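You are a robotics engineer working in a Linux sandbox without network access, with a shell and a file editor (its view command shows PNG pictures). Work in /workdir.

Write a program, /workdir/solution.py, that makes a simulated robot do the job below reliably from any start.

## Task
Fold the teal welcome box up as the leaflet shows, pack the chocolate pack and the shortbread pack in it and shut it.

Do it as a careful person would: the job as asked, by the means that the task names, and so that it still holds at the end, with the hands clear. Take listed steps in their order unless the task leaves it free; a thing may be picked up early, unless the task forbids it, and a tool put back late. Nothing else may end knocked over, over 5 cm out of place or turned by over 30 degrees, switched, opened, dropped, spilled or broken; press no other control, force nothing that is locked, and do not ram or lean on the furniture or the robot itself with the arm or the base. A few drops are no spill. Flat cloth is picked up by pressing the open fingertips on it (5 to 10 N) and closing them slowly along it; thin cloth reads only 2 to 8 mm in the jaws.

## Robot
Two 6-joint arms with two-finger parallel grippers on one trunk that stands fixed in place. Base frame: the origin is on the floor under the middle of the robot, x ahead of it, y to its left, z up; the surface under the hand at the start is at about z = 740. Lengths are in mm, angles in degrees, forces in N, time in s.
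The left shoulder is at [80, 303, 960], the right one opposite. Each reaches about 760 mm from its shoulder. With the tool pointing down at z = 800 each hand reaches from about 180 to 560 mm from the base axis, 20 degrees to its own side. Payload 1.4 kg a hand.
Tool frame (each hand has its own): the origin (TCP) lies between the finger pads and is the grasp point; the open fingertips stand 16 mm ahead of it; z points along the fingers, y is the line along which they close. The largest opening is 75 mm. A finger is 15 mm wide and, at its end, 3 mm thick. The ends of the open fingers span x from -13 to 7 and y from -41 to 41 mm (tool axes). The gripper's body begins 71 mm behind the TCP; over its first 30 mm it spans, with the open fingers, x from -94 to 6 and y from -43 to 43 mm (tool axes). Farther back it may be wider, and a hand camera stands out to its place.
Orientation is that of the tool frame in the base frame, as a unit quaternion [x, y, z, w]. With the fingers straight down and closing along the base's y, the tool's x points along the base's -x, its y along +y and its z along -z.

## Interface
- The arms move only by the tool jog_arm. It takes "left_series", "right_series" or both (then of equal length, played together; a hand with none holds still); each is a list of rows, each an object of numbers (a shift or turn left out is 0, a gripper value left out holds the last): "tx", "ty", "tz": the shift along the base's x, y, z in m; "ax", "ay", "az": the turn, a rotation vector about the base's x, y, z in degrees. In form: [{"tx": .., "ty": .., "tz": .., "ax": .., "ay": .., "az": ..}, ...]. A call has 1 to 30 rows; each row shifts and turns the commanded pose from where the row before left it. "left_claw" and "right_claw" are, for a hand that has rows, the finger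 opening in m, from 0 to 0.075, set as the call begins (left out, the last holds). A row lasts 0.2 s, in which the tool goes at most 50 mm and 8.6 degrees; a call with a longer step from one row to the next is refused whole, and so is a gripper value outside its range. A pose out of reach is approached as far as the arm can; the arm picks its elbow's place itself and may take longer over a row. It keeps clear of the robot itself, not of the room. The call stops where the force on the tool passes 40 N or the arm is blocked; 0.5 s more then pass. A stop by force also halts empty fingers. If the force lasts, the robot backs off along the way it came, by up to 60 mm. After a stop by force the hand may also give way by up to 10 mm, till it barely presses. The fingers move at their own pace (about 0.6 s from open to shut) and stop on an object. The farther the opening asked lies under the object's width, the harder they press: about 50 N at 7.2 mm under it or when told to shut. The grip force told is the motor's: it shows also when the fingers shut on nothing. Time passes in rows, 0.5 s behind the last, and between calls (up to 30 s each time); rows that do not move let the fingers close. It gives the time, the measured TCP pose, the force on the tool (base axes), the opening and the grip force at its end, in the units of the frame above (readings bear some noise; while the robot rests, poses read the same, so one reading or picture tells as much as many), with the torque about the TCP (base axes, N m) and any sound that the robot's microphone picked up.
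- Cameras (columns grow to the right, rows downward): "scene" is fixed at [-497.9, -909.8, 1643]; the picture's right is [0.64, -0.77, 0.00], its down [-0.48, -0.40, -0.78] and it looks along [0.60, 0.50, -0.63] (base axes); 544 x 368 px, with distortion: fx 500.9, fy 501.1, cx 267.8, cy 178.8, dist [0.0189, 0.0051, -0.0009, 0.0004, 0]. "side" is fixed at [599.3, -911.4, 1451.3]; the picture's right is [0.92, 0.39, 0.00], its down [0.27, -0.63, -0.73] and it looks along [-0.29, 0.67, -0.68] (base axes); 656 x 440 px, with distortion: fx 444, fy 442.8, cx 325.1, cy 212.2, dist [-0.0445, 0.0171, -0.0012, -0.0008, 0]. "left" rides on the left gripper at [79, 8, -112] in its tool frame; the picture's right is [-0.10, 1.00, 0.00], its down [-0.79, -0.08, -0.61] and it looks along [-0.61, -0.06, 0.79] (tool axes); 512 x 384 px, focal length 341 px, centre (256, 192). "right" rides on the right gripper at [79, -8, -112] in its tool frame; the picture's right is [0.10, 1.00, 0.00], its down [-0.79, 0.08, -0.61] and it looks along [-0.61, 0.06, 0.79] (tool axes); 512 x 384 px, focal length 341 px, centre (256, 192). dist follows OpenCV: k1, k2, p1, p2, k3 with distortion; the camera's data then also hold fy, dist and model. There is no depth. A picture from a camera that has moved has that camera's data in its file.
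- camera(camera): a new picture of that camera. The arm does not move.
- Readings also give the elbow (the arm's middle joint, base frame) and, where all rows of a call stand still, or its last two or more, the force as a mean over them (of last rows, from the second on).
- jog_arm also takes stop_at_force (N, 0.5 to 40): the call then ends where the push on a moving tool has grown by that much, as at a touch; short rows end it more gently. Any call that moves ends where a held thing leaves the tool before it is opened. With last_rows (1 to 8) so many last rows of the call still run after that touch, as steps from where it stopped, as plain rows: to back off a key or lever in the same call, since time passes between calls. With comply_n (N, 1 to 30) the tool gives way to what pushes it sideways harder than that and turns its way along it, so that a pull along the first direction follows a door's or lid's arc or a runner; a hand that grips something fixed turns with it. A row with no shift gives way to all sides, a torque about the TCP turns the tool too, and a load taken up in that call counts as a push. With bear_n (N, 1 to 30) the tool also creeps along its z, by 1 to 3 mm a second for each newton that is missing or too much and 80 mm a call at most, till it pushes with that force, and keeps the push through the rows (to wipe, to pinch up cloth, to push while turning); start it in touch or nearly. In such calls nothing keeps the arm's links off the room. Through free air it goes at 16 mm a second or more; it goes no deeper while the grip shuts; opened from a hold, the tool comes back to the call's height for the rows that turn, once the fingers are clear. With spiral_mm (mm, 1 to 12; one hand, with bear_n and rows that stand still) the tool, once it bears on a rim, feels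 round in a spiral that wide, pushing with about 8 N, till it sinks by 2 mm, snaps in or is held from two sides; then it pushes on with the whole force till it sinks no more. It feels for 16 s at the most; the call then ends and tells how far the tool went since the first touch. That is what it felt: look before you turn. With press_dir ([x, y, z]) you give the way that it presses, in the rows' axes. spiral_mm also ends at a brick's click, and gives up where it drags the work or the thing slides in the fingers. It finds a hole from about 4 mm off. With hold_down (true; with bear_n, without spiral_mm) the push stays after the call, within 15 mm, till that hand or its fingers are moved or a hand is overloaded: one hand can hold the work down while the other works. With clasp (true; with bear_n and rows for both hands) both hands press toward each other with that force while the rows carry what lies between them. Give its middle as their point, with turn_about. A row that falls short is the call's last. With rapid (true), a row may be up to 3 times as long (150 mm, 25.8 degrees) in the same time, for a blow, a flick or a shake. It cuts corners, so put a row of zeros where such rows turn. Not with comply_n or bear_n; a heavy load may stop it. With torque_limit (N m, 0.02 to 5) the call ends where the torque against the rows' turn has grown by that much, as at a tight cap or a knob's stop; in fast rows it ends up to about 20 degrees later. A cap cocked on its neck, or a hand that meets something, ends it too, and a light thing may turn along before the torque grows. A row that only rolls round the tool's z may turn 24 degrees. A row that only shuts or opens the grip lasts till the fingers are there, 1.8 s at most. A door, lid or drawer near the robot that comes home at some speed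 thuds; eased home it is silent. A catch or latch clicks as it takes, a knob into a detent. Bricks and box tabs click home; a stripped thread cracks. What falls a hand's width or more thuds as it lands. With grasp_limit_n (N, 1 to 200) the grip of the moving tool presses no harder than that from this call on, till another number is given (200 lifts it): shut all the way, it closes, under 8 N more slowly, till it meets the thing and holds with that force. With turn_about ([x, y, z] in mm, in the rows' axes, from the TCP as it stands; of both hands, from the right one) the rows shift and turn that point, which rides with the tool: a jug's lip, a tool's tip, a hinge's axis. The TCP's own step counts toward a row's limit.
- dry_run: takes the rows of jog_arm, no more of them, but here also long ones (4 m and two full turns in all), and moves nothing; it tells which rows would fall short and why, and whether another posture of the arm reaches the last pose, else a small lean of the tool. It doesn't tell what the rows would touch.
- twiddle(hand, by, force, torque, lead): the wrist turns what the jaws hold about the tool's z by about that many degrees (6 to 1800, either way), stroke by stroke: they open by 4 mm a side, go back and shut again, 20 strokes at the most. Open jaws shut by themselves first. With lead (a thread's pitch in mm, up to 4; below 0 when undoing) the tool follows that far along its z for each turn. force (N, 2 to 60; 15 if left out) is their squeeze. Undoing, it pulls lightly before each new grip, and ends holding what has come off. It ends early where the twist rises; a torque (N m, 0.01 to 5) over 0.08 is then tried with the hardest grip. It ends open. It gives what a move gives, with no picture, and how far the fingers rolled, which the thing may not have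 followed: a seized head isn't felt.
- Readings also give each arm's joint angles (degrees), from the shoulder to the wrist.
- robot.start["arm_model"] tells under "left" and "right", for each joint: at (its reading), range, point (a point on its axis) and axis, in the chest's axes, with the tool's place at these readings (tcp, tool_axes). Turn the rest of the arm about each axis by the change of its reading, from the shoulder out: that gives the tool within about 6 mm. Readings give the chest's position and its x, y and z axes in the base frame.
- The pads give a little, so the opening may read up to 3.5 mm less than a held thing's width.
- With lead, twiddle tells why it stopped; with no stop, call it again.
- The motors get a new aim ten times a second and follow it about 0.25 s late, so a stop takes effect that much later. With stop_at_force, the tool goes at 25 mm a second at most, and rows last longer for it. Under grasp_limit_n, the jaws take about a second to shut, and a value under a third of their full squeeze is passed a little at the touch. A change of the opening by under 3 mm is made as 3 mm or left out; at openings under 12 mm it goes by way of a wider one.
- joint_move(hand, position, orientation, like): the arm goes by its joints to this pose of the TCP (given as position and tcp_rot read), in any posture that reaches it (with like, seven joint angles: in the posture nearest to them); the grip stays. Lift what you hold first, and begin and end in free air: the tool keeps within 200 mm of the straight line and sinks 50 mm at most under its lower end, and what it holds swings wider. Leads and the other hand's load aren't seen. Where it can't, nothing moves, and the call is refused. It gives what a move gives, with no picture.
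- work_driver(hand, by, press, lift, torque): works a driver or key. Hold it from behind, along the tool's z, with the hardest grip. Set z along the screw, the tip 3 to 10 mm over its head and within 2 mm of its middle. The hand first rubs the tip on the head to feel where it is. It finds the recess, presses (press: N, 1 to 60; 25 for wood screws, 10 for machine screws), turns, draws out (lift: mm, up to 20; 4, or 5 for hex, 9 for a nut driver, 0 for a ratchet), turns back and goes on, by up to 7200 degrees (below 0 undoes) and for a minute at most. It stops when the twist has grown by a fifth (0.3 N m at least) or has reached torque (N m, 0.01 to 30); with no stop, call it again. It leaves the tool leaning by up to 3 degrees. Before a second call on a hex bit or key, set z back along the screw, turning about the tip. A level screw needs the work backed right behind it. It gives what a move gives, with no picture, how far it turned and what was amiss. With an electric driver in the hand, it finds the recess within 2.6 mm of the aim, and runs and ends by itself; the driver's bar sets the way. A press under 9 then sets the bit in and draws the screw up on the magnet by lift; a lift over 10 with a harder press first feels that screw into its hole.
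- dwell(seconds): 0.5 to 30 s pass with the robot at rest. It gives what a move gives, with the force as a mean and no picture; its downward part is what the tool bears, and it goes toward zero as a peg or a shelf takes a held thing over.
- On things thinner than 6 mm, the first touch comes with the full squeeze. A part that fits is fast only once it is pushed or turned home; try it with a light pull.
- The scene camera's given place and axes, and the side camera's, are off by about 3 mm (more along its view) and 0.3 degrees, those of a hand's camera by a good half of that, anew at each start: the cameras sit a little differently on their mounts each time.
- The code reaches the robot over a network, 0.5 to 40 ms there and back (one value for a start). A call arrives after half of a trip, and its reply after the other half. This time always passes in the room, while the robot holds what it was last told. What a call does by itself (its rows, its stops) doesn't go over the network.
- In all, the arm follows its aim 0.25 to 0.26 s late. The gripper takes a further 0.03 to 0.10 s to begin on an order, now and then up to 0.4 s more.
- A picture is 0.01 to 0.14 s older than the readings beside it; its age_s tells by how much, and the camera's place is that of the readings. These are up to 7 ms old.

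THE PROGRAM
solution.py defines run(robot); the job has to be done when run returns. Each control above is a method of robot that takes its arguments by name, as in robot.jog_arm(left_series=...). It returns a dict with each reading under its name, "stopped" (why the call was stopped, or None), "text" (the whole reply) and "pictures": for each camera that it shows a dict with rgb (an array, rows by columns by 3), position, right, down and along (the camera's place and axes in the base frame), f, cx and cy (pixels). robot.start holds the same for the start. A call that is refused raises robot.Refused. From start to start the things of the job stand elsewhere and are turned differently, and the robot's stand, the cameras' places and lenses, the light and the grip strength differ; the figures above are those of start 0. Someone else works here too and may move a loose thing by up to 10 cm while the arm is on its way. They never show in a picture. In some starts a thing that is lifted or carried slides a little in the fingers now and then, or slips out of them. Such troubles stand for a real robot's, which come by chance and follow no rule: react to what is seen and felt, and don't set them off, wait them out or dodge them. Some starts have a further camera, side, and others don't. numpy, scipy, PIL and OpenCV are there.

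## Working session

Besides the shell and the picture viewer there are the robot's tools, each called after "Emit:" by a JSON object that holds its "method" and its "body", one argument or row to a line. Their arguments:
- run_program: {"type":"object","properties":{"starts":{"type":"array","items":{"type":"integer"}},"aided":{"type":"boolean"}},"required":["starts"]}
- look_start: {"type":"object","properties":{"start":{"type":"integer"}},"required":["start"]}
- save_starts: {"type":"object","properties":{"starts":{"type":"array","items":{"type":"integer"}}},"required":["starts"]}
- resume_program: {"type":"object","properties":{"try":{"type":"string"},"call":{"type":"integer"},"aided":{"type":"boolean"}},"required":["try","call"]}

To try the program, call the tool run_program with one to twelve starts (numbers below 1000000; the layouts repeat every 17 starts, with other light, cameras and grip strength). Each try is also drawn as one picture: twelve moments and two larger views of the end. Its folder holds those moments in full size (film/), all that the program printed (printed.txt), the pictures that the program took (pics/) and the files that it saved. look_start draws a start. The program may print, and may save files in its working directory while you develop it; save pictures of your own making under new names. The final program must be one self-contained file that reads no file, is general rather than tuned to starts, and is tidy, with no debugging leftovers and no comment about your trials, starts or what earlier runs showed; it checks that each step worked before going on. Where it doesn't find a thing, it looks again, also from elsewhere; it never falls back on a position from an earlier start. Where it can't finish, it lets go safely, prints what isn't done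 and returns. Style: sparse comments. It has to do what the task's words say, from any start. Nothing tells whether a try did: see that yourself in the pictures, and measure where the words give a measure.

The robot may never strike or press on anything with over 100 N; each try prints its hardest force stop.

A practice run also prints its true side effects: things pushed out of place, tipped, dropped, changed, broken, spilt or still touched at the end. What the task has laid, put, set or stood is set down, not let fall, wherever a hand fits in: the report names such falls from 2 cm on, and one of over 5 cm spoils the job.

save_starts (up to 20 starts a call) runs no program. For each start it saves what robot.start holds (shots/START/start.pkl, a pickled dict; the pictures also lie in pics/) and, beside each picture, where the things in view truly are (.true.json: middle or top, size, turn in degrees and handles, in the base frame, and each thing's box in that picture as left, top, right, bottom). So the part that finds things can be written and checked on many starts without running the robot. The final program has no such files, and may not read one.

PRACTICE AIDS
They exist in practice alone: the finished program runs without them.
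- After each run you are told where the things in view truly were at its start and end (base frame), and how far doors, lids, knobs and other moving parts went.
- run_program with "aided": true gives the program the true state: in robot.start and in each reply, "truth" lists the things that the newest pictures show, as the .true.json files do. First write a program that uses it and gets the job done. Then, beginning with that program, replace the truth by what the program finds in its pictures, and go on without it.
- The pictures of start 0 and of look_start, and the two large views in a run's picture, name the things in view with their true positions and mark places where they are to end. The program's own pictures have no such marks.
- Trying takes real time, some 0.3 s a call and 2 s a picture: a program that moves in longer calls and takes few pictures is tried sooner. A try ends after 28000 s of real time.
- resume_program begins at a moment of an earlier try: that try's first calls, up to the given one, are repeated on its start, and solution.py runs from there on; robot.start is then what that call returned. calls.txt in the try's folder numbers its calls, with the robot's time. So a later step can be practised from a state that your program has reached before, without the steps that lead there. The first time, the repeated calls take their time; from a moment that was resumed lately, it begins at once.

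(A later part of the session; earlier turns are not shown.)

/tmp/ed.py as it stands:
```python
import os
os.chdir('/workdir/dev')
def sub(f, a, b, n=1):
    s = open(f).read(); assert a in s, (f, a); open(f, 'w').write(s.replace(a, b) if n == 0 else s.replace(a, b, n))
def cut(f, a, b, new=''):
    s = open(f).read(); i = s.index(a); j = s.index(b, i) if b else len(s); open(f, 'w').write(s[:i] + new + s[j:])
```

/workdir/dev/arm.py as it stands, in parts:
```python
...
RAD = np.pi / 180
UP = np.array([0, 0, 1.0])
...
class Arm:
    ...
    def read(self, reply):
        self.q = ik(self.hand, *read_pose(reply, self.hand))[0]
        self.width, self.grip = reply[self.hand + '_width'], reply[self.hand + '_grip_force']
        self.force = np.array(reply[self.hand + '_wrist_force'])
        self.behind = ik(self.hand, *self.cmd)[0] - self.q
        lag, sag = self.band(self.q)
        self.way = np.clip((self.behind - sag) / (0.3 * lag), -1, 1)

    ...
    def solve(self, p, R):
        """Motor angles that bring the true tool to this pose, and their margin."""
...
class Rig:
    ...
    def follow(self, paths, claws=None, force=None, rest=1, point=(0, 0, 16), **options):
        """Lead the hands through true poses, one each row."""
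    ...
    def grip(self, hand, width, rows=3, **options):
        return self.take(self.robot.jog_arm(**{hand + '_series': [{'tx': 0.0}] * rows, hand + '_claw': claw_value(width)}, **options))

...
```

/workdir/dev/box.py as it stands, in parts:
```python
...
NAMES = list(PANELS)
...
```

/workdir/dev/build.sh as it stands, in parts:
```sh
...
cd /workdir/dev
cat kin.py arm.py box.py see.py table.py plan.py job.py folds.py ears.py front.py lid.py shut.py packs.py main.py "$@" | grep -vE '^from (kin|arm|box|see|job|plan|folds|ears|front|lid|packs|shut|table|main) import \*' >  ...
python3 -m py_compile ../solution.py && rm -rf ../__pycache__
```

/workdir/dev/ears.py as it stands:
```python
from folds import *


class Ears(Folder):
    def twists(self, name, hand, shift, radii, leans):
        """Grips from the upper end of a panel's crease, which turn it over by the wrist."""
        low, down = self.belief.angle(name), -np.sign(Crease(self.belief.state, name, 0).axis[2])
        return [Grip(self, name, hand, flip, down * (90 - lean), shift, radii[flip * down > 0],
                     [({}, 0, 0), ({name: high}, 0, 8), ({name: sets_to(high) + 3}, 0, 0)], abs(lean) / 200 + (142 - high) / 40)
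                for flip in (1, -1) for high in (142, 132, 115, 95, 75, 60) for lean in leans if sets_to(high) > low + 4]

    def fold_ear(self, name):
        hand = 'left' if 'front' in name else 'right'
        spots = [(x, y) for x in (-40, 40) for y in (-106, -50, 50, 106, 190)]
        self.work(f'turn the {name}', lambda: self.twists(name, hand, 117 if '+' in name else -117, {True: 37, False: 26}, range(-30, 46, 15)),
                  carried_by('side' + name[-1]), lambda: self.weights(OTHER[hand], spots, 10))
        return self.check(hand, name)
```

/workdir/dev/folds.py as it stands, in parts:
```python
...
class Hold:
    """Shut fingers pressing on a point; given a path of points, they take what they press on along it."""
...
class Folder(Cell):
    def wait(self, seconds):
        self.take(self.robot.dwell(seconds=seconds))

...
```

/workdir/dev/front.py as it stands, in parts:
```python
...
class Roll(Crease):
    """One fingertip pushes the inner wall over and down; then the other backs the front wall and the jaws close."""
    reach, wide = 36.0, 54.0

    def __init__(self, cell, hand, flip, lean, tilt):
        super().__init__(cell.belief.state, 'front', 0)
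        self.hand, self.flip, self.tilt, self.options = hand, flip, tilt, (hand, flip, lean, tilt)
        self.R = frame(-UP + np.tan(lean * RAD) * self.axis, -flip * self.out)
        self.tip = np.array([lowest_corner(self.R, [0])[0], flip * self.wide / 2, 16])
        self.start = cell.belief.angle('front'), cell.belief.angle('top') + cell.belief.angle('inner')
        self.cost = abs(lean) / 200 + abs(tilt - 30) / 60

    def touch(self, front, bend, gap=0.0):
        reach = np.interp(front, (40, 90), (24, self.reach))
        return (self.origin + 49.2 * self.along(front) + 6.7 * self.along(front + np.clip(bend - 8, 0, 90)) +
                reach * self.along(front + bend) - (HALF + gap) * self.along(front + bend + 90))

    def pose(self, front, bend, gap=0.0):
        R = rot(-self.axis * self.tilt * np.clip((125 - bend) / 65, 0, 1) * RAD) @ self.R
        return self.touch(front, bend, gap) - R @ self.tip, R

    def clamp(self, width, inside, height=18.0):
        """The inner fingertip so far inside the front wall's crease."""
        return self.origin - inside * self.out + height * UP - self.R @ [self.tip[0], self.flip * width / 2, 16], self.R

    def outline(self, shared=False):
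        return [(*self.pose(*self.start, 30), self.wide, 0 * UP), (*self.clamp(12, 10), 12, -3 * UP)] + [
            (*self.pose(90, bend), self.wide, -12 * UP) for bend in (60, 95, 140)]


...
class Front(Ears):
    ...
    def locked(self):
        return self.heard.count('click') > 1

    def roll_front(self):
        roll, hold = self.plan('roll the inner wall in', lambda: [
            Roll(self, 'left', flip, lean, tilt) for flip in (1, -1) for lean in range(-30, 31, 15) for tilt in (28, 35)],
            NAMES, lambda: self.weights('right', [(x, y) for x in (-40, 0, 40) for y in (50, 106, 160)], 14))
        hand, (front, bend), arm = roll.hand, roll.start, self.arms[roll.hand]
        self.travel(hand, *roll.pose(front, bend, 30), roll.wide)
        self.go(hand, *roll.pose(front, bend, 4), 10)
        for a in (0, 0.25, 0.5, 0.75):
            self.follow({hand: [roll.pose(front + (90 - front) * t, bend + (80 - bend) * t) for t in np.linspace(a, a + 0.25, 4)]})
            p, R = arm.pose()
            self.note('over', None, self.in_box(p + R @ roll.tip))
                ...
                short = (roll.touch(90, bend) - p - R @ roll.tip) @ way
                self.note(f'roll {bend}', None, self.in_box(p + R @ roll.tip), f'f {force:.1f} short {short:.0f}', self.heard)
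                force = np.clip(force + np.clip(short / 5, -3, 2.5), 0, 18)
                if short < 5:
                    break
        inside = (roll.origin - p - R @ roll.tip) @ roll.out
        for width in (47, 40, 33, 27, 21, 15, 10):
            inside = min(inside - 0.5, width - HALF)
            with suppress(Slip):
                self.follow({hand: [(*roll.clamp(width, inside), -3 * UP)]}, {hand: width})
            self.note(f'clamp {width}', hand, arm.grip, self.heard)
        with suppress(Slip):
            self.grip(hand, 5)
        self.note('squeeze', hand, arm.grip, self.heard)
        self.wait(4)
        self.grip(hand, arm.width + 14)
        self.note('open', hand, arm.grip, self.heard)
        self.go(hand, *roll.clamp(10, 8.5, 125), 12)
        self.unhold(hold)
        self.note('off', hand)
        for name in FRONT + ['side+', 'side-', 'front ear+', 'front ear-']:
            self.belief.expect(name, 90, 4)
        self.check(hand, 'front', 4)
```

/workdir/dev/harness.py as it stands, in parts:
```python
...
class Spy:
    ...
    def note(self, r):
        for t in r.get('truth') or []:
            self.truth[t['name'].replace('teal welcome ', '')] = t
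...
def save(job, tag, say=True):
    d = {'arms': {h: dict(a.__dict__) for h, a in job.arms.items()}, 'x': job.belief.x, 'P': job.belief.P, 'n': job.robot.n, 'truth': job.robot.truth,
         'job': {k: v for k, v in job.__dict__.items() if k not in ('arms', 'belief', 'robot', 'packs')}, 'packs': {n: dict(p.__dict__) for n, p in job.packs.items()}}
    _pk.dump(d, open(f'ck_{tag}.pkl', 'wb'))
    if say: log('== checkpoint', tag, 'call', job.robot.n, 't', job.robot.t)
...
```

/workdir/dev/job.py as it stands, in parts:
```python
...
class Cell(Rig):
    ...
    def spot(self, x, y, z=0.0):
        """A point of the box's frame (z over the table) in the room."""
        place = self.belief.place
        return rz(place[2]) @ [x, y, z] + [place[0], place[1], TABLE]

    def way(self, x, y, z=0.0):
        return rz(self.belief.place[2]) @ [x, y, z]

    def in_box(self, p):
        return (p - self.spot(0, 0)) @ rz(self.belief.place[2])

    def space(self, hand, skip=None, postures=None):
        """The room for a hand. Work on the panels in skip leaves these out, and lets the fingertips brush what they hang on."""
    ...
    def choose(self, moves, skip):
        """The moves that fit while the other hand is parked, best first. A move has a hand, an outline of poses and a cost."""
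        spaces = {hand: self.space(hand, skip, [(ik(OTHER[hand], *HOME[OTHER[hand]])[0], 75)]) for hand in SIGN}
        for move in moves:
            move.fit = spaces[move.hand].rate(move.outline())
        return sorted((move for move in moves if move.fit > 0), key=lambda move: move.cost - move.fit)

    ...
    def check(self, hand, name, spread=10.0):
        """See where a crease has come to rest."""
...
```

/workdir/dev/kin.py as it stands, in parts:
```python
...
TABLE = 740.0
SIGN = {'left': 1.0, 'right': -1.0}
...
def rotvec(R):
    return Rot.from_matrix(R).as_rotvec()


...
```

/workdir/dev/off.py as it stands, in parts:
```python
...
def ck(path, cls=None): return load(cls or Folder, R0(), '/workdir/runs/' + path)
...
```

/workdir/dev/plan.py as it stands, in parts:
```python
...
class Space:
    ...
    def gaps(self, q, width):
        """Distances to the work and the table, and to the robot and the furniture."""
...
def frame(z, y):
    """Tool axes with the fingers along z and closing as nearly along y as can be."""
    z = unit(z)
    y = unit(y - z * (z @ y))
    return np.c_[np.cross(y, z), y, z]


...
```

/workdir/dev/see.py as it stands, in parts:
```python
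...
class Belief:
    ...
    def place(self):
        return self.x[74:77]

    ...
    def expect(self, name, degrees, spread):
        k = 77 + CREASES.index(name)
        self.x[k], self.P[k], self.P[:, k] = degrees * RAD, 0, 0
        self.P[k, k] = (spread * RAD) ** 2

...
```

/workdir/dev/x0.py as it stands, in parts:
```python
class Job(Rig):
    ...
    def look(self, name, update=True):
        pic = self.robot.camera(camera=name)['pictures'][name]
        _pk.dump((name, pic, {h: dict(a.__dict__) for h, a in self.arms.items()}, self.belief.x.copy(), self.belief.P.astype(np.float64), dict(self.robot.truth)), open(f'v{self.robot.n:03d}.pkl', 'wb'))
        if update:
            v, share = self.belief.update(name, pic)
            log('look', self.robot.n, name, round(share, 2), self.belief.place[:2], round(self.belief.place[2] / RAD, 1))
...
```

```bash
cd /workdir/dev && grep -n "grasp_limit" *.py bak*/*.py | cut -c1-200 | head -20; ls /workdir/*.md /workdir/dev/*.md /workdir/dev/*.txt 2>/dev/null; ./G 078_start13 150 '^look' | sed -n '/^399 bend/,/^440 raise/p' | cut -c1-110 | tail -32
```

```text
old_folds.py:122:        self.follow({pinch.hand: [pinch.pose(roll * (1 - k / 6), width, 12 * k) for k in range(1, 7)]}, grasp_limit_n=200)
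old_folds.py:131:        self.anchored(pinch, [(DIP, first)], 20, rest=4, grasp_limit_n=squeeze)
old_folds.py:143:        self.anchored(pinch, [(roll, 75) for roll in np.linspace(0, ROLL, 6)], grasp_limit_n=20)
old_folds.py:164:        self.grip(hand, 0, grasp_limit_n=200)
x4.py:18:    J.grip(h, 0, 2, grasp_limit_n=9); st('pinch')
x4.py:23:    J.go(h, *pose(r, 3, 30, 75), claw=75, force=-5 * UP, point=inner(), grasp_limit_n=200); st('open')
x4.py:28:    J.grip(h, 0, 2, grasp_limit_n=8); st('pinch')
x4.py:33:    J.go(h, *pose(r, 3, 15, 75), claw=75, force=-5 * UP, point=inner(), grasp_limit_n=200); st('open')
bak8/old_folds.py:122:        self.follow({pinch.hand: [pinch.pose(roll * (1 - k / 6), width, 12 * k) for k in range(1, 7)]}, grasp_limit_n=200)
bak8/old_folds.py:131:        self.anchored(pinch, [(DIP, first)], 20, rest=4, grasp_limit_n=squeeze)
bak8/old_folds.py:143:        self.anchored(pinch, [(roll, 75) for roll in np.linspace(0, ROLL, 6)], grasp_limit_n=20)
bak8/old_folds.py:164:        self.grip(hand, 0, grasp_limit_n=200)
bak8/x4.py:18:    J.grip(h, 0, 2, grasp_limit_n=9); st('pinch')
bak8/x4.py:23:    J.go(h, *pose(r, 3, 30, 75), claw=75, force=-5 * UP, point=inner(), grasp_limit_n=200); st('open')
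bak8/x4.py:28:    J.grip(h, 0, 2, grasp_limit_n=8); st('pinch')
bak8/x4.py:33:    J.go(h, *pose(r, 3, 15, 75), claw=75, force=-5 * UP, point=inner(), grasp_limit_n=200); st('open')
406 bear -5.0 in -10.9 4.3 out 55.9 -3.0 w 64.2 g 0.4 F 29 397,-17 y-178 
407 bear -4.2 in -14.3 3.8 out 55.7 -3.0 w 67.3 g 1.2 F 24 397,-17 y-178 
408 bear -4.2 in -11.6 2.8 out 55.6 -3.4 w 64.5 g 0.6 F 28 397,-17 y-178 
409 bear -3.4 in -15.3 3.3 out 55.3 -2.5 w 67.9 g 1.3 F 23 397,-17 y-178 
410 bear -3.4 in -11.9 2.2 out 55.8 -3.0 w 64.9 g 0.9 F 28 397,-17 y-178 
411 bear -2.6 in -15.8 1.8 out 55.2 -2.9 w 68.2 g 1.6 F 24 397,-17 y-178 
412 bear -2.6 in -11.5 1.0 out 55.8 -3.3 w 64.4 g 0.6 F 28 397,-17 y-178 
413 bear -1.8 in -15.0 0.7 out 55.5 -3.2 w 67.6 g 1.3 F 23 397,-17 y-178 
414 bear -1.8 in -12.3 0.4 out 55.3 -3.1 w 64.7 g 0.9 F 27 397,-17 y-178 
415 bear -1.0 in -15.6 -0.2 out 55.4 -3.2 w 68.1 g 1.7 F 23 397,-17 y-178 
416 bear -1.0 in -12.6 -0.2 out 55.0 -3.0 w 64.7 g 3.6 F 28 397,-17 y-178 
417 bear -0.2 in -12.3 -1.1 out 55.4 -3.0 w 64.7 g 2.7 F 24 397,-17 y-178 
418 bear -0.2 in -11.6 -0.6 out 54.8 -2.9 w 63.4 g 9.4 F 27 397,-17 y-178 
419 bear 0.6 in -10.3 -1.6 out 56.1 -3.1 w 63.4 g 8.8 F 23 397,-17 y-178 
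420 bear 0.6 in -8.8 -1.5 out 55.8 -3.2 w 61.6 g 15.1 F 26 397,-17 y-178 
421 roll 16 in -10.2 -1.0 out 51.5 13.6 w 60.5 g 9.8 F 20 397,-17 y-178 top=10 inner=15
422 roll 20 in -10.8 -1.0 out 49.4 17.9 w 60.1 g 6.7 F 22 397,-17 y-178 top=13 inner=18
423 roll 24 in -11.1 -0.9 out 47.1 21.7 w 59.5 g 4.3 F 22 397,-17 y-178 top=16 inner=20
424 roll 28 in -11.2 -1.2 out 44.6 25.6 w 58.9 g 1.1 F 21 397,-17 y-178 top=18 inner=23
425 closed in -9.4 -1.0 out 43.9 24.9 w 56.2 g 5.5 F 20 397,-18 y-178 
426 roll 32 in -9.7 -1.6 out 41.2 27.5 w 55.6 g 3.6 F 22 397,-18 y-178 inner=26
427 roll 36 in -10.0 -1.6 out 37.9 30.9 w 54.9 g 0.0 F 22 397,-18 y-178 inner=31
428 closed in -8.1 -1.5 out 38.3 30.3 w 53.3 g 6.6 F 21 397,-18 y-178 
429 roll 40 in -8.3 -1.9 out 35.2 32.7 w 52.6 g 3.8 F 22 397,-19 y-178 inner=36
430 roll 44 in -8.4 -2.0 out 32.4 35.0 w 52.1 g 0.7 F 21 397,-19 y-178 inner=40
431 closed in -6.3 -1.9 out 31.8 33.3 w 48.9 g 4.0 F 22 396,-21 y-178 top=17
432 roll 48 in -6.7 -2.4 out 28.6 35.1 w 48.5 g 1.8 F 23 396,-21 y-178 inner=44
433 closed in -5.7 -2.2 out 28.3 34.6 w 47.1 g 7.8 F 22 396,-23 y-178 top=15
434 held in -5.9 -2.2 out 27.8 34.5 w 46.8 g 6.6 F 22 397,-23 y-178 top=13 inner=47
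 seen top 27 true 6 in 2
== checkpoint 440 call 440 t 805.2
440 raise the front ('left', -1, 45, 0, {'top': 77}) ('right', 60, 40, 180) 0.44 396,-23 y-178 
```

```bash
cd /workdir/dev && ls ../runs/078_start13/ck_* ../runs/078_start10/ck_* | sed 's/.*runs.//' | tr '\n' ' '; cat > /tmp/e.py <<'EOF'
exec(open('/tmp/ed.py').read())
cut('front.py', "        with suppress(Slip):\n            self.grip(hand, 5)", "        self.note('open'", """        save(self, 'clamp')
        self.wait(6)
        self.note('waited', hand, arm.grip, self.heard)
        with suppress(Slip):
            self.grip(hand, 6.9)
        self.note('squeeze', hand, arm.grip, self.heard)
        for force in (8, 14, 20, 26, 30):
            with suppress(Slip):
                self.follow({hand: [(*roll.clamp(10, inside, arm.pose()[0][2] - TABLE - 16), -force * UP)] * 2})
                self.wait(3)
            self.note(f'down {force}', hand, arm.grip, arm.force, self.heard)
            if self.locked():
                break
        self.follow({hand: [roll.clamp(10, inside, arm.pose()[0][2] - TABLE - 17.5)] * 2})
        self.grip(hand, arm.width + 30)
""")
sub('front.py', "        self.check(hand, 'front', 4)", "        self.check(hand, 'front', 4)")
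EOF
python3 /tmp/e.py && ./X 078_start13/ck_501.pkl "J.bring(395,-20,180); J.roll_front()"
```

```text
078_start10/ck_119.pkl 078_start10/ck_162.pkl 078_start10/ck_191.pkl 078_start10/ck_225.pkl 078_start10/ck_256.pkl 078_start10/ck_268.pkl 078_start10/ck_299.pkl 078_start10/ck_323.pkl 078_start10/ck_338.pkl 078_start10/ck_353.pkl 078_start10/ck_368.pkl 078_start10/ck_406.pkl 078_start10/ck_504.pkl 078_start10/ck_547.pkl 078_start10/ck_578.pkl 078_start10/ck_615.pkl 078_start10/ck_652.pkl 078_start10/ck_685.pkl 078_start10/ck_718.pkl 078_start10/ck_757.pkl 078_start10/ck_cal.pkl 078_start13/ck_145.pkl 078_start13/ck_193.pkl 078_start13/ck_231.pkl 078_start13/ck_263.pkl 078_start13/ck_277.pkl 078_start13/ck_300.pkl 078_start13/ck_315.pkl 078_start13/ck_330.pkl 078_start13/ck_345.pkl 078_start13/ck_360.pkl 078_start13/ck_399.pkl 078_start13/ck_440.pkl 078_start13/ck_466.pkl 078_start13/ck_501.pkl 078_start13/ck_548.pkl 078_start13/ck_577.pkl 078_start13/ck_608.pkl 078_start13/ck_cal.pkl 
```

Emit:
{"method": "resume_program", "body": {
  "try": "078_start13",
  "call": 501,
  "aided": true
}}

```text
start 13: the program ran to its end; ended at 1071 s after 72 calls; force stops 0; side effects: none; picture: runs/079_start13/film.png
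truly, at the start (base frame, mm): teal welcome box middle [413.0, -302.0, 741.0], turned 167.0 degrees; chocolate pack middle [485.0, 5.0, 749.0], turned 21.0 degrees; teal welcome box inside top [412.0, -303.0, 743.0], turned 167.0 degrees; shortbread pack middle [347.0, 136.0, 750.0], turned -162.0 degrees; teal welcome box right side middle [300.0, -275.0, 741.0], turned to 0.0 degrees (shut 90.0, open 0.0); teal welcome box right front ear middle [324.0, -170.0, 741.0], turned to -0.0 degrees (shut 90.0, open 0.0); teal welcome box right back ear middle [276.0, -378.0, 741.0], turned to 0.0 degrees (shut 90.0, open 0.0); teal welcome box front wall middle [437.0, -198.0, 741.0], turned to -0.0 degrees (shut 90.0, open 0.0); teal welcome box back wall middle [388.0, -405.0, 741.0], turned to -0.0 degrees (shut 90.0, open 0.0); teal welcome box wall top middle [443.0, -171.0, 741.0], turned to -0.0 degrees (shut 90.0, open 0.0); teal welcome box inner wall middle [450.0, -144.0, 741.0], turned to 0.0 degrees (shut 90.0, open 0.0); teal welcome box right lid wing middle [261.0, -482.0, 741.0], turned to 0.0 degrees (shut 90.0, open 0.0); teal welcome box left side middle [526.0, -328.0, 741.0], turned to 0.0 degrees (shut 90.0, open 0.0); teal welcome box lid middle [365.0, -503.0, 741.0], turned to 0.0 degrees (shut 90.0, open 0.0); teal welcome box left front ear middle [550.0, -224.0, 741.0], turned to -0.0 degrees (shut 90.0, open 0.0); teal welcome box left back ear middle [501.0, -431.0, 741.0], turned to 0.0 degrees (shut 90.0, open 0.0)
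truly, at the end (base frame, mm): teal welcome box middle [396.0, -13.0, 742.0], turned -180.0 degrees; chocolate pack middle [489.0, 308.0, 749.0], turned 1.0 degrees; teal welcome box inside top [396.0, -15.0, 743.0], turned -180.0 degrees; shortbread pack middle [351.0, 304.0, 750.0], turned -179.0 degrees; teal welcome box inner wall middle [395.0, 76.0, 797.0], turned to 71.0 degrees (shut 90.0, open 0.0); teal welcome box lid middle [397.0, -220.0, 741.0], turned to 0.0 degrees (shut 90.0, open 0.0); teal welcome box wall top middle [395.0, 98.0, 784.0], turned to 33.6 degrees (shut 90.0, open 0.0); teal welcome box right back ear middle [325.0, -95.0, 772.0], turned to 83.0 degrees (shut 90.0, open 0.0); teal welcome box back wall middle [396.0, -119.0, 742.0], turned to -0.0 degrees (shut 90.0, open 0.0); teal welcome box left front ear middle [461.0, 70.0, 770.0], turned to 81.7 degrees (shut 90.0, open 0.0); teal welcome box front wall middle [395.0, 83.0, 761.0], turned to 52.9 degrees (shut 90.0, open 0.0); teal welcome box right lid wing middle [291.0, -224.0, 742.0], turned to 0.4 degrees (shut 90.0, open 0.0); teal welcome box left side middle [491.0, -12.0, 766.0], turned to 82.3 degrees (shut 90.0, open 0.0); teal welcome box right front ear middle [326.0, 69.0, 772.0], turned to 82.1 degrees (shut 90.0, open 0.0); teal welcome box left back ear middle [464.0, -94.0, 769.0], turned to 83.1 degrees (shut 90.0, open 0.0); teal welcome box right side middle [298.0, -14.0, 765.0], turned to 75.9 degrees (shut 90.0, open 0.0)
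truly, parts that move: teal welcome box right side turns from 90 (shut) to 0 (open) degrees: 0 at the start, 0 to 127.4 on the way, 75.9 at the end; teal welcome box right front ear turns from 90 (shut) to 0 (open) degrees: -0 at the start, -0.8 to 138.8 on the way, 82.1 at the end; teal welcome box right back ear turns from 90 (shut) to 0 (open) degrees: 0 at the start, -1.3 to 141.6 on the way, 83 at the end; teal welcome box front wall turns from 90 (shut) to 0 (open) degrees: -0 at the start, -0.2 to 92.5 on the way, 52.9 at the end; teal welcome box back wall turns from 90 (shut) to 0 (open) degrees: -0 at the start, -3.4 to 2.5 on the way, -0 at the end; teal welcome box wall top turns from 90 (shut) to 0 (open) degrees: -0 at the start, -0.2 to 61.3 on the way, 33.6 at the end; teal welcome box inner wall turns from 90 (shut) to 0 (open) degrees: 0 at the start, -0.7 to 122.9 on the way, 71 at the end; teal welcome box right lid wing turns from 90 (shut) to 0 (open) degrees: 0 at the start, 0 to 0.4 on the way, 0.4 at the end
```

```bash
cd /workdir/dev && ./G 079_start13 170 '^look' | tail -36 | cut -c1-150
```

```text
523 roll 92 [ -1.7 -50.9 61.1] f 4.2 short 9 397,-19 y-180 inner=66
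524 roll 92 [ -1.7 -51. 59.5] f 6.0 short 7 397,-19 y-180 side+=77 inner=69
525 roll 92 [ -1.8 -51.3 58.4] f 7.5 short 6 397,-19 y-180 fear+=100 inner=71
526 roll 92 [ -1.8 -51.2 57.2] f 8.7 short 5 397,-19 y-180 inner=73
527 roll 92 [ -1.7 -51.2 56.1] f 9.8 short 4 397,-19 y-180 side-=78 top=15
528 roll 104 [ -1.9 -51.9 55.1] f 10.6 short 8 397,-19 y-180 inner=75
529 roll 104 [ -1.9 -52. 54.3] f 12.2 short 7 397,-19 y-180 side+=79
530 roll 104 [ -2. -52.1 53.5] f 13.7 short 7 397,-19 y-180 inner=77
531 roll 104 [ -2.5 -52.3 53. ] f 15.1 short 6 397,-19 y-180 
532 roll 104 [ -2.1 -51.8 52.3] f 16.3 short 6 397,-19 y-180 side-=80 inner=81
533 roll 104 [ -0.5 -50.3 50.9] f 17.4 short 5 397,-19 y-180 side+=81 inner=83
534 roll 116 [ -1.3 -53.5 50. ] f 18.0 short 7 397,-19 y-180 inner=86
535 roll 116 [ -1. -54.2 48.8] f 18.0 short 6 397,-19 y-180 side-=82 fear+=98 inner=90
536 roll 116 [ -0.7 -61.4 34.3] f 18.0 short -10 397,-19 y-180 side+=85 side-=85 fear+=90 fear-=90 front=89 top=28 inner=115
537 roll 128 [ 0.2 -61.8 28.3] f 15.9 short -11 397,-19 y-180 top=33
538 roll 140 [ -0.6 -63. 22.2] f 13.7 short -11 397,-19 y-180 top=40 inner=116
539 clamp 47 tip [ 3.9 -78.8 13.1] w 47.6 0.8 397,-16 y-180 side+=87 side-=87 top=35
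540 clamp 40 tip [ 4.6 -72.8 15.6] w 39.6 0.7 397,-16 y-180 top=33 inner=114
541 clamp 33 tip [ 5.2 -68.2 16.4] w 32.9 1.3 397,-16 y-180 
542 clamp 27 tip [ 5.2 -70.1 15.9] w 27.3 1.4 397,-16 y-180 top=31 inner=122
543 clamp 21 tip [ 5.6 -71.2 16.6] w 21.4 2.5 397,-16 y-180 top=39
 ! 544 jog_arm stopped in row 2 (left hand): the held thing left the tool
544 clamp 15 tip [ 4.6 -74.2 16.9] w 15.9 5.4 397,-16 y-180 top=45
546 clamp 10 tip [ 4.7 -75.7 16.7] w 11.7 11.1 398,-16 y-180 top=52
== checkpoint clamp call 546 t 1015.6
547 waited tip [ 4.4 -76.1 17. ] w 10.7 6.4 398,-16 y-180 top=56
548 squeeze tip [ 4.2 -76.6 17.1] w 8.8 17.4 398,-16 y-180 top=58
550 down 8 tip [ 3.5 -76.4 16. ] w 8.8 17.0 [-3.2 3.1 10.2] 398,-16 y-180 inner=120
552 down 14 tip [ 3.6 -76.9 15. ] w 8.8 16.9 [-0.7 0.5 17.1] 398,-16 y-180 top=60
554 down 20 tip [ 3.7 -77.2 13.7] w 8.8 17.5 [ 0.2 -1. 23.1] 398,-16 y-180 
556 down 26 tip [ 4.6 -77.1 3.3] w 8.8 17.6 [ 1.5 -0.3 25.2] 398,-16 y-180 inner=118
558 down 30 tip [ 7.5 -79.2 -4.2] w 9.0 18.1 [-2.1 2.2 31.1] 398,-16 y-180 
560 open tip [ 1.9 -92.7 4.3] w 38.5 0.1 398,-16 y-180 
563 off tip [ 10.4 -69.6 129.9] w 38.4 396,-13 y-180 side+=76 fear+=82 fear-=82 front=53 top=34 inner=71
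END the front is not to be seen
cpu 6 calls 573 time 1070.7
```

```bash
cd /workdir/dev && cat off.py && cat > /tmp/s1.py <<'EOF'
import sys; sys.path.insert(0,'/workdir/dev')
exec(open('/workdir/dev/off.py').read())
J = ck('079_start13/ck_clamp.pkl')
for n,a in (('front',48),('top',45),('inner',8)): J.belief.expect(n,a,1)
class R2(Roll):
    def __init__(s, cell, flip, lean, tilt, shift):
        super().__init__(cell,'left',flip,lean,tilt); s.origin = s.origin + cell.way(shift,0); s.options=(flip,lean,tilt,shift)
rolls = J.choose([R2(J,f,l,t,sh) for f in (1,-1) for l in range(-30,31,15) for t in (28,) for sh in (-25,0,25)], NAMES)
print([(r.options, round(r.fit,2)) for r in rolls])
for n,a in (('front',90),('top',70),('inner',110)): J.belief.expect(n,a,1)
seats = J.choose([Hold(J, 26, 'right', [J.spot(x,-77,53)], turn, lean, spin) for x in (-65,-45,45,65) for turn in range(-90,91,30) for lean in (15,25,35,45) for spin in range(0,360,45)], NAMES)
print(len(seats))
for r in rolls:
    A=J.arms['left']; sp = J.space('right', NAMES, [(A.solve(*r.clamp(10,8.5))[0], 10)])
    res=[]
    for s in seats:
        g = min(sp.gaps(sp.arm.solve(s.p+h*UP,s.R)[0],0)[1] for h in (0,30))
        if g>15: res.append((round(min(s.fit,(g-15)/20)-s.cost-s.options[2]/100,2), round(g), J.in_box(s.p+s.R@s.tip)[0].round(), s.options[1:], round(s.fit,2), round(s.cost,2)))
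    print(r.options, round(r.fit,2), len(res), sorted(res)[::-1][:2])
EOF
python3 /tmp/s1.py 2>&1 | sed 's/np.float64//g' | cut -c1-220
```

```text
# offline access to a checkpoint
import os, runpy, numpy as np
os.environ['MOCK'] = '1'; os.makedirs('/tmp/mock', exist_ok=True); os.chdir('/tmp/mock')
G = runpy.run_path('/workdir/solution.py'); G = G['run'].__globals__; globals().update({k: v for k, v in G.items() if not k.startswith('__')})
class R0:
    start = {}; Refused = Exception
    def adopt(s, j): pass
def ck(path, cls=None): return load(cls or Folder, R0(), '/workdir/runs/' + path)
def marks(J, moves, skip, beside=None, n=6):
    out = []
    for m in moves:
        other = J.arms[OTHER[m.hand]]
        poses = beside.outline() if beside else [(*HOME[other.hand], 75)]
        S = J.space(m.hand, skip, [(other.solve(*p[:2])[0], p[2]) for p in poses]); S.marks = np.full(4, -9.)
        f = S.rate(m.outline()); out.append((f - m.cost, m.options, round(f, 2), round(m.cost, 2), np.round(S.marks, 2).tolist()))
    for o in sorted(out, key=lambda o: -o[0])[:n]: print(*o[1:])
[((-1, 0, 28, -25), 1), ((-1, 0, 28, 0), 1), ((-1, 0, 28, 25), 1), ((-1, 15, 28, -25), 1), ((-1, 15, 28, 0), 1), ((-1, 15, 28, 25), 1), ((-1, 30, 28, -25), 1), ((-1, 30, 28, 0), 1), ((-1, -15, 28, 25), (0.85)), ((-1, -15
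345
(-1, 0, 28, -25) 1 0 []
(-1, 0, 28, 0) 1 0 []
(-1, 0, 28, 25) 1 0 []
(-1, 15, 28, -25) 1 0 []
(-1, 15, 28, 0) 1 0 []
(-1, 15, 28, 25) 1 0 []
(-1, 30, 28, -25) 1 0 []
(-1, 30, 28, 0) 1 0 []
(-1, -15, 28, 25) 0.85 0 []
(-1, -15, 28, 0) 0.46 0 []
(-1, 30, 28, 25) 0.45 1 [((-0.84), 21, (-65.0), (60, 45, 180), (0.12), (0.51))]
```

```bash
cd /workdir/dev && cat > /tmp/s1.py <<'EOF'
import sys; sys.path.insert(0,'/workdir/dev')
exec(open('/workdir/dev/off.py').read())
J = ck('079_start13/ck_clamp.pkl')
if len(sys.argv)>1: J.belief.place[:]=[float(sys.argv[1]),float(sys.argv[2]),float(sys.argv[3])*RAD]
for n,a in (('front',48),('top',45),('inner',8)): J.belief.expect(n,a,1)
class R2(Roll):
    def __init__(s, cell, flip, lean, tilt, shift):
        super().__init__(cell,'left',flip,lean,tilt); s.origin = s.origin + cell.way(shift,0); s.options=(flip,lean,tilt,shift)
rolls = J.choose([R2(J,f,l,t,sh) for f in (1,-1) for l in range(-45,46,15) for t in (28,) for sh in (-45,-25,0,25,45)], NAMES)
for n,a in (('front',90),('top',70),('inner',110)): J.belief.expect(n,a,1)
seats = J.choose([Hold(J, 26, 'right', [J.spot(x,-77,53)], turn, lean, spin) for x in (-75,-55,55,75) for turn in range(-90,91,22) for lean in (15,25,35,45,55) for spin in range(0,360,45)], NAMES)
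print(len(seats))
for r in rolls:
    A=J.arms['left']; p,R=r.clamp(10,8.5); sp = J.space('right', NAMES, [(A.solve(p,R)[0], 10)])
    res=[]
    for s in seats:
        g = sp.gaps(sp.arm.solve(s.p,s.R)[0],0)[1]
        res.append((round(g), J.in_box(s.p+s.R@s.tip)[0].round(), s.options[1:], round(s.fit,2), round(s.cost,2)))
    print(r.options, round(r.fit,2), 'cam', (R[:,0]).round(1), 'z', R[:,2].round(1), sum(x[0]>15 for x in res), sorted(res)[::-1][:2])
EOF
python3 /tmp/s1.py 2>&1 | sed 's/np.float64//g' | cut -c1-220
```

```text
510
(-1, 0, 28, -45) 1 cam [-1. -0. -0.] z [ 0.  0. -1.] 2 [(22, (75.0), (42, 55, 90), 1, (0.47)), (16, (55.0), (42, 55, 90), 1, (0.49))]
(-1, 0, 28, -25) 1 cam [-1. -0. -0.] z [ 0.  0. -1.] 0 [(15, (75.0), (42, 55, 90), 1, (0.47)), (15, (55.0), (20, 55, 90), (0.41), (0.62))]
(-1, 0, 28, 0) 1 cam [-1. -0. -0.] z [ 0.  0. -1.] 1 [(17, (55.0), (20, 55, 90), (0.41), (0.62)), (10, (75.0), (42, 55, 90), 1, (0.47))]
(-1, 0, 28, 25) 1 cam [-1. -0. -0.] z [ 0.  0. -1.] 0 [(7, (-75.0), (64, 55, 135), (0.18), (0.56)), (6, (-75.0), (42, 55, 135), 1, (0.6))]
(-1, 0, 28, 45) 1 cam [-1. -0. -0.] z [ 0.  0. -1.] 1 [(17, (-75.0), (64, 55, 135), (0.18), (0.56)), (7, (-55.0), (64, 55, 135), (0.65), (0.54))]
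(-1, -15, 28, 45) 1 cam [-1.  -0.   0.3] z [-0.3 -0.  -1. ] 0 [(8, (55.0), (20, 55, 270), (0.11), (0.81)), (6, (75.0), (20, 35, 90), (0.11), (0.57))]
(-1, 15, 28, -45) 1 cam [-1.  -0.  -0.3] z [ 0.3  0.  -1. ] 0 [(15, (55.0), (42, 55, 90), 1, (0.49)), (14, (75.0), (42, 55, 90), 1, (0.47))]
(-1, 15, 28, -25) 1 cam [-1.  -0.  -0.3] z [ 0.3  0.  -1. ] 0 [(14, (55.0), (20, 55, 90), (0.41), (0.62)), (12, (75.0), (42, 55, 90), 1, (0.47))]
(-1, 15, 28, 0) 1 cam [-1.  -0.  -0.3] z [ 0.3  0.  -1. ] 0 [(9, (55.0), (20, 55, 90), (0.41), (0.62)), (7, (75.0), (42, 55, 90), 1, (0.47))]
(-1, 15, 28, 25) 1 cam [-1.  -0.  -0.3] z [ 0.3  0.  -1. ] 2 [(29, (-75.0), (64, 55, 135), (0.18), (0.56)), (16, (-75.0), (42, 45, 135), 1, (0.6))]
(-1, 15, 28, 45) 1 cam [-1.  -0.  -0.3] z [ 0.3  0.  -1. ] 7 [(34, (-75.0), (42, 55, 135), 1, (0.6)), (30, (-55.0), (64, 55, 135), (0.65), (0.54))]
(-1, 30, 28, -45) 1 cam [-0.9 -0.  -0.5] z [ 0.5  0.  -0.9] 0 [(9, (55.0), (20, 55, 90), (0.41), (0.62)), (9, (55.0), (20, 45, 90), (0.69), (0.62))]
(-1, 30, 28, -25) 1 cam [-0.9 -0.  -0.5] z [ 0.5  0.  -0.9] 0 [(14, (-75.0), (64, 55, 135), (0.18), (0.56)), (11, (55.0), (20, 55, 90), (0.41), (0.62))]
(-1, 30, 28, 0) 1 cam [-0.9 -0.  -0.5] z [ 0.5  0.  -0.9] 4 [(34, (-75.0), (64, 55, 135), (0.18), (0.56)), (20, (-75.0), (42, 45, 135), 1, (0.6))]
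(-1, -15, 28, 25) 0.85 cam [-1.  -0.   0.3] z [-0.3 -0.  -1. ] 0 [(13, (55.0), (20, 55, 90), (0.41), (0.62)), (11, (75.0), (42, 55, 90), 1, (0.47))]
(-1, 45, 28, -45) 1 cam [-0.7 -0.  -0.7] z [ 0.7  0.  -0.7] 0 [(13, (-75.0), (64, 55, 135), (0.18), (0.56)), (8, (-75.0), (42, 55, 135), 1, (0.6))]
(-1, 45, 28, -25) 1 cam [-0.7 -0.  -0.7] z [ 0.7  0.  -0.7] 4 [(33, (-75.0), (64, 55, 135), (0.18), (0.56)), (25, (-75.0), (42, 55, 135), 1, (0.6))]
(-1, 45, 28, 0) 0.62 cam [-0.7 -0.  -0.7] z [ 0.7  0.  -0.7] 18 [(42, (-75.0), (64, 55, 135), (0.18), (0.56)), (36, (-75.0), (64, 55, 90), (0.86), (0.6))]
(-1, -15, 28, 0) 0.46 cam [-1.  -0.   0.3] z [-0.3 -0.  -1. ] 3 [(28, (55.0), (20, 55, 90), (0.41), (0.62)), (20, (55.0), (20, 55, 270), (0.11), (0.81))]
(-1, 30, 28, 25) 0.45 cam [-0.9 -0.  -0.5] z [ 0.5  0.  -0.9] 9 [(32, (-55.0), (64, 55, 135), (0.65), (0.54)), (32, (-75.0), (64, 55, 135), (0.18), (0.56))]
```

```bash
cd /workdir/dev && cat > /tmp/s1.py <<'EOF'
import sys; sys.path.insert(0,'/workdir/dev')
exec(open('/workdir/dev/off.py').read())
J = ck('079_start13/ck_clamp.pkl')
for n,a in (('front',48),('top',45),('inner',8)): J.belief.expect(n,a,1)
class R2(Roll):
    def __init__(s, cell, hand, flip, lean, tilt, shift):
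        super().__init__(cell,hand,flip,lean,tilt); s.origin = s.origin + cell.way(shift,0); s.options=(hand,flip,lean,tilt,shift)
for place in ((395,-20,180),(370,-20,180),(370,10,180),(395,10,180),(395,-20,195),(395,10,195),(395,10,210),(395,10,165),(395,-20,160)):
    J.belief.place[:]=[place[0],place[1],place[2]*RAD]
    rolls = [R2(J,h,f,l*f,28,-sh*f) for h in SIGN for f in (1,-1) for l in (25,30,35) for sh in (55,)]
    assert all(r.R[2,0]>0 for r in rolls)
    print(place, [(r.options, round(r.fit,2)) for r in J.choose(rolls, NAMES)])
EOF
python3 /tmp/s1.py 2>&1 | sed 's/np.float64//g' | cut -c1-260; ls /workdir/runs/079_start13/film | head -20
```

```text
(395, -20, 180) [(('left', -1, -25, 28, 55), (0.29))]
(370, -20, 180) [(('left', -1, -25, 28, 55), (0.65)), (('left', -1, -30, 28, 55), (0.21))]
(370, 10, 180) [(('left', -1, -25, 28, 55), (0.81)), (('left', -1, -30, 28, 55), (0.39))]
(395, 10, 180) [(('left', -1, -25, 28, 55), (0.48)), (('left', -1, -30, 28, 55), (0.0))]
(395, -20, 195) [(('left', -1, -25, 28, 55), (0.98)), (('left', -1, -30, 28, 55), (0.61)), (('left', -1, -35, 28, 55), (0.21))]
(395, 10, 195) [(('left', -1, -25, 28, 55), 1), (('left', -1, -30, 28, 55), (0.72)), (('left', -1, -35, 28, 55), (0.33))]
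(395, 10, 210) [(('left', -1, -25, 28, 55), 1), (('left', -1, -30, 28, 55), 1), (('left', -1, -35, 28, 55), 1)]
(395, 10, 165) []
(395, -20, 160) []
00_0s.png
01_45s.png
02_85s.png
03_123s.png
04_179s.png
05_255s.png
06_326s.png
07_461s.png
08_643s.png
09_798s.png
10_936s.png
11_1071s.png
```

```bash
cd /workdir/dev && cat > /tmp/e.py <<'EOF'
exec(open('/tmp/ed.py').read())
sub('front.py', """    def __init__(self, cell, hand, flip, lean, tilt):
        super().__init__(cell.belief.state, 'front', 0)
        self.hand, self.flip, self.tilt, self.options = hand, flip, tilt, (hand, flip, lean, tilt)
        self.R = frame(-UP + np.tan(lean * RAD) * self.axis, -flip * self.out)
""", """    def __init__(self, cell, lean, tilt):
        super().__init__(cell.belief.state, 'front', 55)
        self.tilt, self.options = tilt, (lean, tilt)
        self.R = frame(-UP - np.tan(lean * RAD) * self.axis, self.out)
""")
sub('front.py', "reach, wide = 36.0, 54.0", "hand, flip, reach, wide, heel = 'left', -1, 36.0, 54.0, np.array([-80, 0, -72.0])")
sub('front.py', "flip * self.wide / 2, 16])", "self.flip * self.wide / 2, 16])")
sub('front.py', "abs(lean) / 200 + abs(tilt - 30) / 60", "abs(lean - 32) / 20 + abs(tilt - 30) / 60")
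sub('front.py', "Roll(self, 'left', flip, lean, tilt) for flip in (1, -1) for lean in range(-30, 31, 15) for tilt in (28, 35)]", "Roll(self, lean, tilt) for lean in (28, 32) for tilt in (28, 35)]")
cut('front.py', "        self.wait(6)\n        self.note('waited'", "        self.grip(hand, arm.width + 30)", """        for force in (6, 12, 18, 22, 26, 30):
            with suppress(Slip):
                self.follow({hand: [(*roll.clamp(10, inside, arm.pose()[0][2] - TABLE - 16), -force * UP)] * 2}, point=roll.heel)
                self.wait(3)
            p, R = arm.pose()
            self.note(f'down {force}', hand, arm.grip, arm.force, self.in_box(p + R @ roll.heel), np.degrees(rotvec(R @ roll.R.T)), self.heard)
            if self.locked():
                break
        self.follow({hand: [roll.clamp(10, inside, arm.pose()[0][2] - TABLE - 16)] * 2})
""")
EOF
python3 /tmp/e.py && ./X 078_start13/ck_501.pkl "J.bring(385,0,200); J.roll_front()"
```

```text
(no output)
```

Emit:
{"method": "resume_program", "body": {
  "try": "078_start13",
  "call": 501,
  "aided": true
}}

```text
start 13: the program ran to its end; ended at 1059 s after 63 calls; force stops 0; side effects: none; picture: runs/080_start13/film.png
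truly, at the start (base frame, mm): teal welcome box middle [413.0, -302.0, 741.0], turned 167.0 degrees; chocolate pack middle [485.0, 5.0, 749.0], turned 21.0 degrees; teal welcome box inside top [412.0, -303.0, 743.0], turned 167.0 degrees; shortbread pack middle [347.0, 136.0, 750.0], turned -162.0 degrees; teal welcome box right side middle [300.0, -275.0, 741.0], turned to 0.0 degrees (shut 90.0, open 0.0); teal welcome box right front ear middle [324.0, -170.0, 741.0], turned to -0.0 degrees (shut 90.0, open 0.0); teal welcome box right back ear middle [276.0, -378.0, 741.0], turned to 0.0 degrees (shut 90.0, open 0.0); teal welcome box front wall middle [437.0, -198.0, 741.0], turned to -0.0 degrees (shut 90.0, open 0.0); teal welcome box back wall middle [388.0, -405.0, 741.0], turned to -0.0 degrees (shut 90.0, open 0.0); teal welcome box wall top middle [443.0, -171.0, 741.0], turned to -0.0 degrees (shut 90.0, open 0.0); teal welcome box inner wall middle [450.0, -144.0, 741.0], turned to 0.0 degrees (shut 90.0, open 0.0); teal welcome box right lid wing middle [261.0, -482.0, 741.0], turned to 0.0 degrees (shut 90.0, open 0.0); teal welcome box left side middle [526.0, -328.0, 741.0], turned to 0.0 degrees (shut 90.0, open 0.0); teal welcome box lid middle [365.0, -503.0, 741.0], turned to 0.0 degrees (shut 90.0, open 0.0); teal welcome box left front ear middle [550.0, -224.0, 741.0], turned to -0.0 degrees (shut 90.0, open 0.0); teal welcome box left back ear middle [501.0, -431.0, 741.0], turned to 0.0 degrees (shut 90.0, open 0.0)
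truly, at the end (base frame, mm): teal welcome box middle [383.0, 3.0, 742.0], turned -160.0 degrees; chocolate pack middle [489.0, 308.0, 749.0], turned 1.0 degrees; teal welcome box inside top [384.0, 1.0, 743.0], turned -160.0 degrees; shortbread pack middle [351.0, 304.0, 750.0], turned -179.0 degrees; teal welcome box lid middle [454.0, -192.0, 741.0], turned to 0.0 degrees (shut 90.0, open 0.0); teal welcome box right back ear middle [344.0, -98.0, 772.0], turned to 83.1 degrees (shut 90.0, open 0.0); teal welcome box right side middle [291.0, -31.0, 765.0], turned to 75.4 degrees (shut 90.0, open 0.0); teal welcome box back wall middle [420.0, -97.0, 742.0], turned to -0.0 degrees (shut 90.0, open 0.0); teal welcome box right front ear middle [289.0, 56.0, 773.0], turned to 82.0 degrees (shut 90.0, open 0.0); teal welcome box right lid wing middle [356.0, -231.0, 742.0], turned to 0.3 degrees (shut 90.0, open 0.0); teal welcome box inner wall middle [352.0, 89.0, 798.0], turned to 74.4 degrees (shut 90.0, open 0.0); teal welcome box wall top middle [344.0, 109.0, 784.0], turned to 25.1 degrees (shut 90.0, open 0.0); teal welcome box left back ear middle [475.0, -50.0, 769.0], turned to 83.2 degrees (shut 90.0, open 0.0); teal welcome box front wall middle [350.0, 94.0, 761.0], turned to 52.1 degrees (shut 90.0, open 0.0); teal welcome box lid flap middle [488.0, -282.0, 742.0], turned to 0.0 degrees (shut 90.0, open 0.0); teal welcome box left lid wing middle [555.0, -158.0, 742.0], turned to 0.9 degrees (shut 90.0, open 0.0)
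truly, parts that move: teal welcome box right side turns from 90 (shut) to 0 (open) degrees: 0 at the start, 0 to 87.9 on the way, 75.4 at the end; teal welcome box right front ear turns from 90 (shut) to 0 (open) degrees: -0 at the start, -0 to 98.4 on the way, 82 at the end; teal welcome box right back ear turns from 90 (shut) to 0 (open) degrees: 0 at the start, 0 to 83.2 on the way, 83.1 at the end; teal welcome box front wall turns from 90 (shut) to 0 (open) degrees: -0 at the start, -0 to 91.2 on the way, 52.1 at the end; teal welcome box back wall turns from 90 (shut) to 0 (open) degrees: -0 at the start, -0.6 to 0.4 on the way, -0 at the end; teal welcome box wall top turns from 90 (shut) to 0 (open) degrees: -0 at the start, -0 to 46.8 on the way, 25.1 at the end; teal welcome box inner wall turns from 90 (shut) to 0 (open) degrees: 0 at the start, 0 to 124.9 on the way, 74.4 at the end; teal welcome box right lid wing turns from 90 (shut) to 0 (open) degrees: 0 at the start, 0 to 0.3 on the way, 0.3 at the end
```

```bash
cd /workdir/dev && ./G 080_start13 200 '^look' | cut -c1-180
```

```text
501 move the box ('left', 1, 0, 0, {'place': array([385. , 0. , 3.5])}) None 1 438,-22 y179 side+=75 side-=77 fear+=82 fear-=77 bear+=83 bear-=83 front=46 top=7 inner=40
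505 shut tip [102.3 2.6 25.4] w 2.1 51.1 436,-22 y180 
506 stage 1 tip [146.8 12. 28.9] w 2.1 385,1 y-160 z743 t1 
510 roll the inner wall in (32, 28) ('right', 60, 20, 180) 0.98 384,1 y-160 
518 over [ 53. -98.6 73.1] 384,1 y-160 fear-=81 front=63 inner=45
519 over [ 53.9 -78.2 76.1] 384,1 y-160 z742 t1 fear+=86 fear-=86 front=78
520 over [ 54.3 -60.3 72.3] 384,1 y-160 fear+=94 fear-=92 front=90 top=9 inner=49
521 over [ 56.7 -50.7 67.7] 384,1 y-160 fear+=97 inner=61
522 roll 92 [ 56.8 -49.4 64.2] f 2.0 short 12 384,1 y-160 top=12 inner=66
523 roll 92 [ 56.4 -49.3 61.1] f 4.4 short 9 384,1 y-160 inner=70
524 roll 92 [ 56.5 -48.7 58.6] f 6.3 short 7 384,1 y-160 side+=78 inner=74
525 roll 92 [ 56.2 -49. 57. ] f 7.6 short 5 384,1 y-160 top=14 inner=76
526 roll 92 [ 56.3 -48.9 56. ] f 8.6 short 4 384,1 y-160 
527 roll 104 [ 56.5 -49.4 54.4] f 9.4 short 8 384,1 y-160 fear+=98 fear-=94 top=16 inner=78
528 roll 104 [ 56.3 -49.7 52.7] f 11.0 short 7 384,1 y-160 side+=80 inner=81
529 roll 104 [ 56.5 -49.9 50.7] f 12.3 short 5 384,1 y-160 inner=84
530 roll 116 [ 58.4 -51.5 46.6] f 13.2 short 5 384,1 y-160 side+=82 fear+=95 fear-=91 top=13 inner=96
531 roll 116 [ 58.8 -52.9 43.4] f 14.2 short 1 384,1 y-160 fear+=93 top=16 inner=100
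532 roll 128 [ 59.2 -55.8 40.8] f 14.5 short 2 384,1 y-160 fear+=90 fear-=89 top=19 inner=105
533 roll 140 [ 58.1 -59.5 37.7] f 15.0 short 2 384,1 y-160 top=21 inner=108
534 clamp 47 tip [ 63.1 -77.2 38.2] w 47.6 0.2 384,3 y-160 top=24
535 clamp 40 tip [ 63.5 -71.3 37.7] w 39.6 0.4 384,3 y-160 
536 clamp 33 tip [ 63.5 -67. 37.6] w 32.6 0.0 384,3 y-160 fear+=91 fear-=91 top=21
537 clamp 27 tip [ 63.7 -67.2 37.4] w 28.2 8.5 384,3 y-160 side+=84 inner=112
538 clamp 21 tip [ 64.3 -69.1 37.3] w 23.5 16.0 384,3 y-160 top=24 inner=116
539 clamp 15 tip [ 62.9 -72.8 36.7] w 19.0 28.0 384,3 y-160 fear+=90 fear-=90 top=29 inner=119
540 clamp 10 tip [ 63.4 -75. 36.4] w 13.3 19.7 384,3 y-160 side+=87 top=36 inner=125
== checkpoint clamp call 540 t 1011.1
542 down 6 tip [ 64.3 -76.2 37.6] w 12.5 16.4 [-0.1 1. 5.6] [-49.9 -76.7 70.8] [-0.8 -0.8 -0. ] 384,3 y-160 top=38
544 down 12 tip [ 64.1 -76.1 36.9] w 12.3 15.7 [ 0.9 0.4 10.2] [-50.1 -76.7 70.3] [-0.8 -0.9 -0. ] 383,3 y-160 
546 down 18 tip [ 63.4 -75.9 35.7] w 12.2 15.3 [-1.6 0.5 18.2] [-50.7 -76.5 69.1] [-0.8 -0.9 0. ] 383,3 y-160 
548 down 22 tip [ 63.5 -75.7 35.2] w 12.1 14.5 [ 1. 0.2 23. ] [-50.7 -75.9 68.7] [-0.9 -1. -0.2] 383,3 y-160 top=41
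550 down 26 tip [ 64.2 -77.6 33.7] w 11.8 12.3 [-0.1 0.2 27.5] [-50. -77.7 67. ] [-0.8 -0.9 -0.2] 383,3 y-160 top=43
552 down 30 tip [ 65.5 -78.7 30.4] w 11.4 10.9 [ 2.5 -0.4 31. ] [-48.8 -77.8 63.3] [-0.7 -0.6 -0.7] 383,3 y-160 top=47 inner=122
554 open tip [ 65.3 -78.3 39.2] w 41.2 0.0 383,3 y-160 side+=85 top=37 inner=104
556 off tip [ 60.4 -77.5 129.2] w 41.3 383,3 y-160 side+=75 fear+=82 fear-=81 front=52 top=25 inner=74
 seen front 45 true 52 in 8
cpu 7 calls 564 time 1059.3
```

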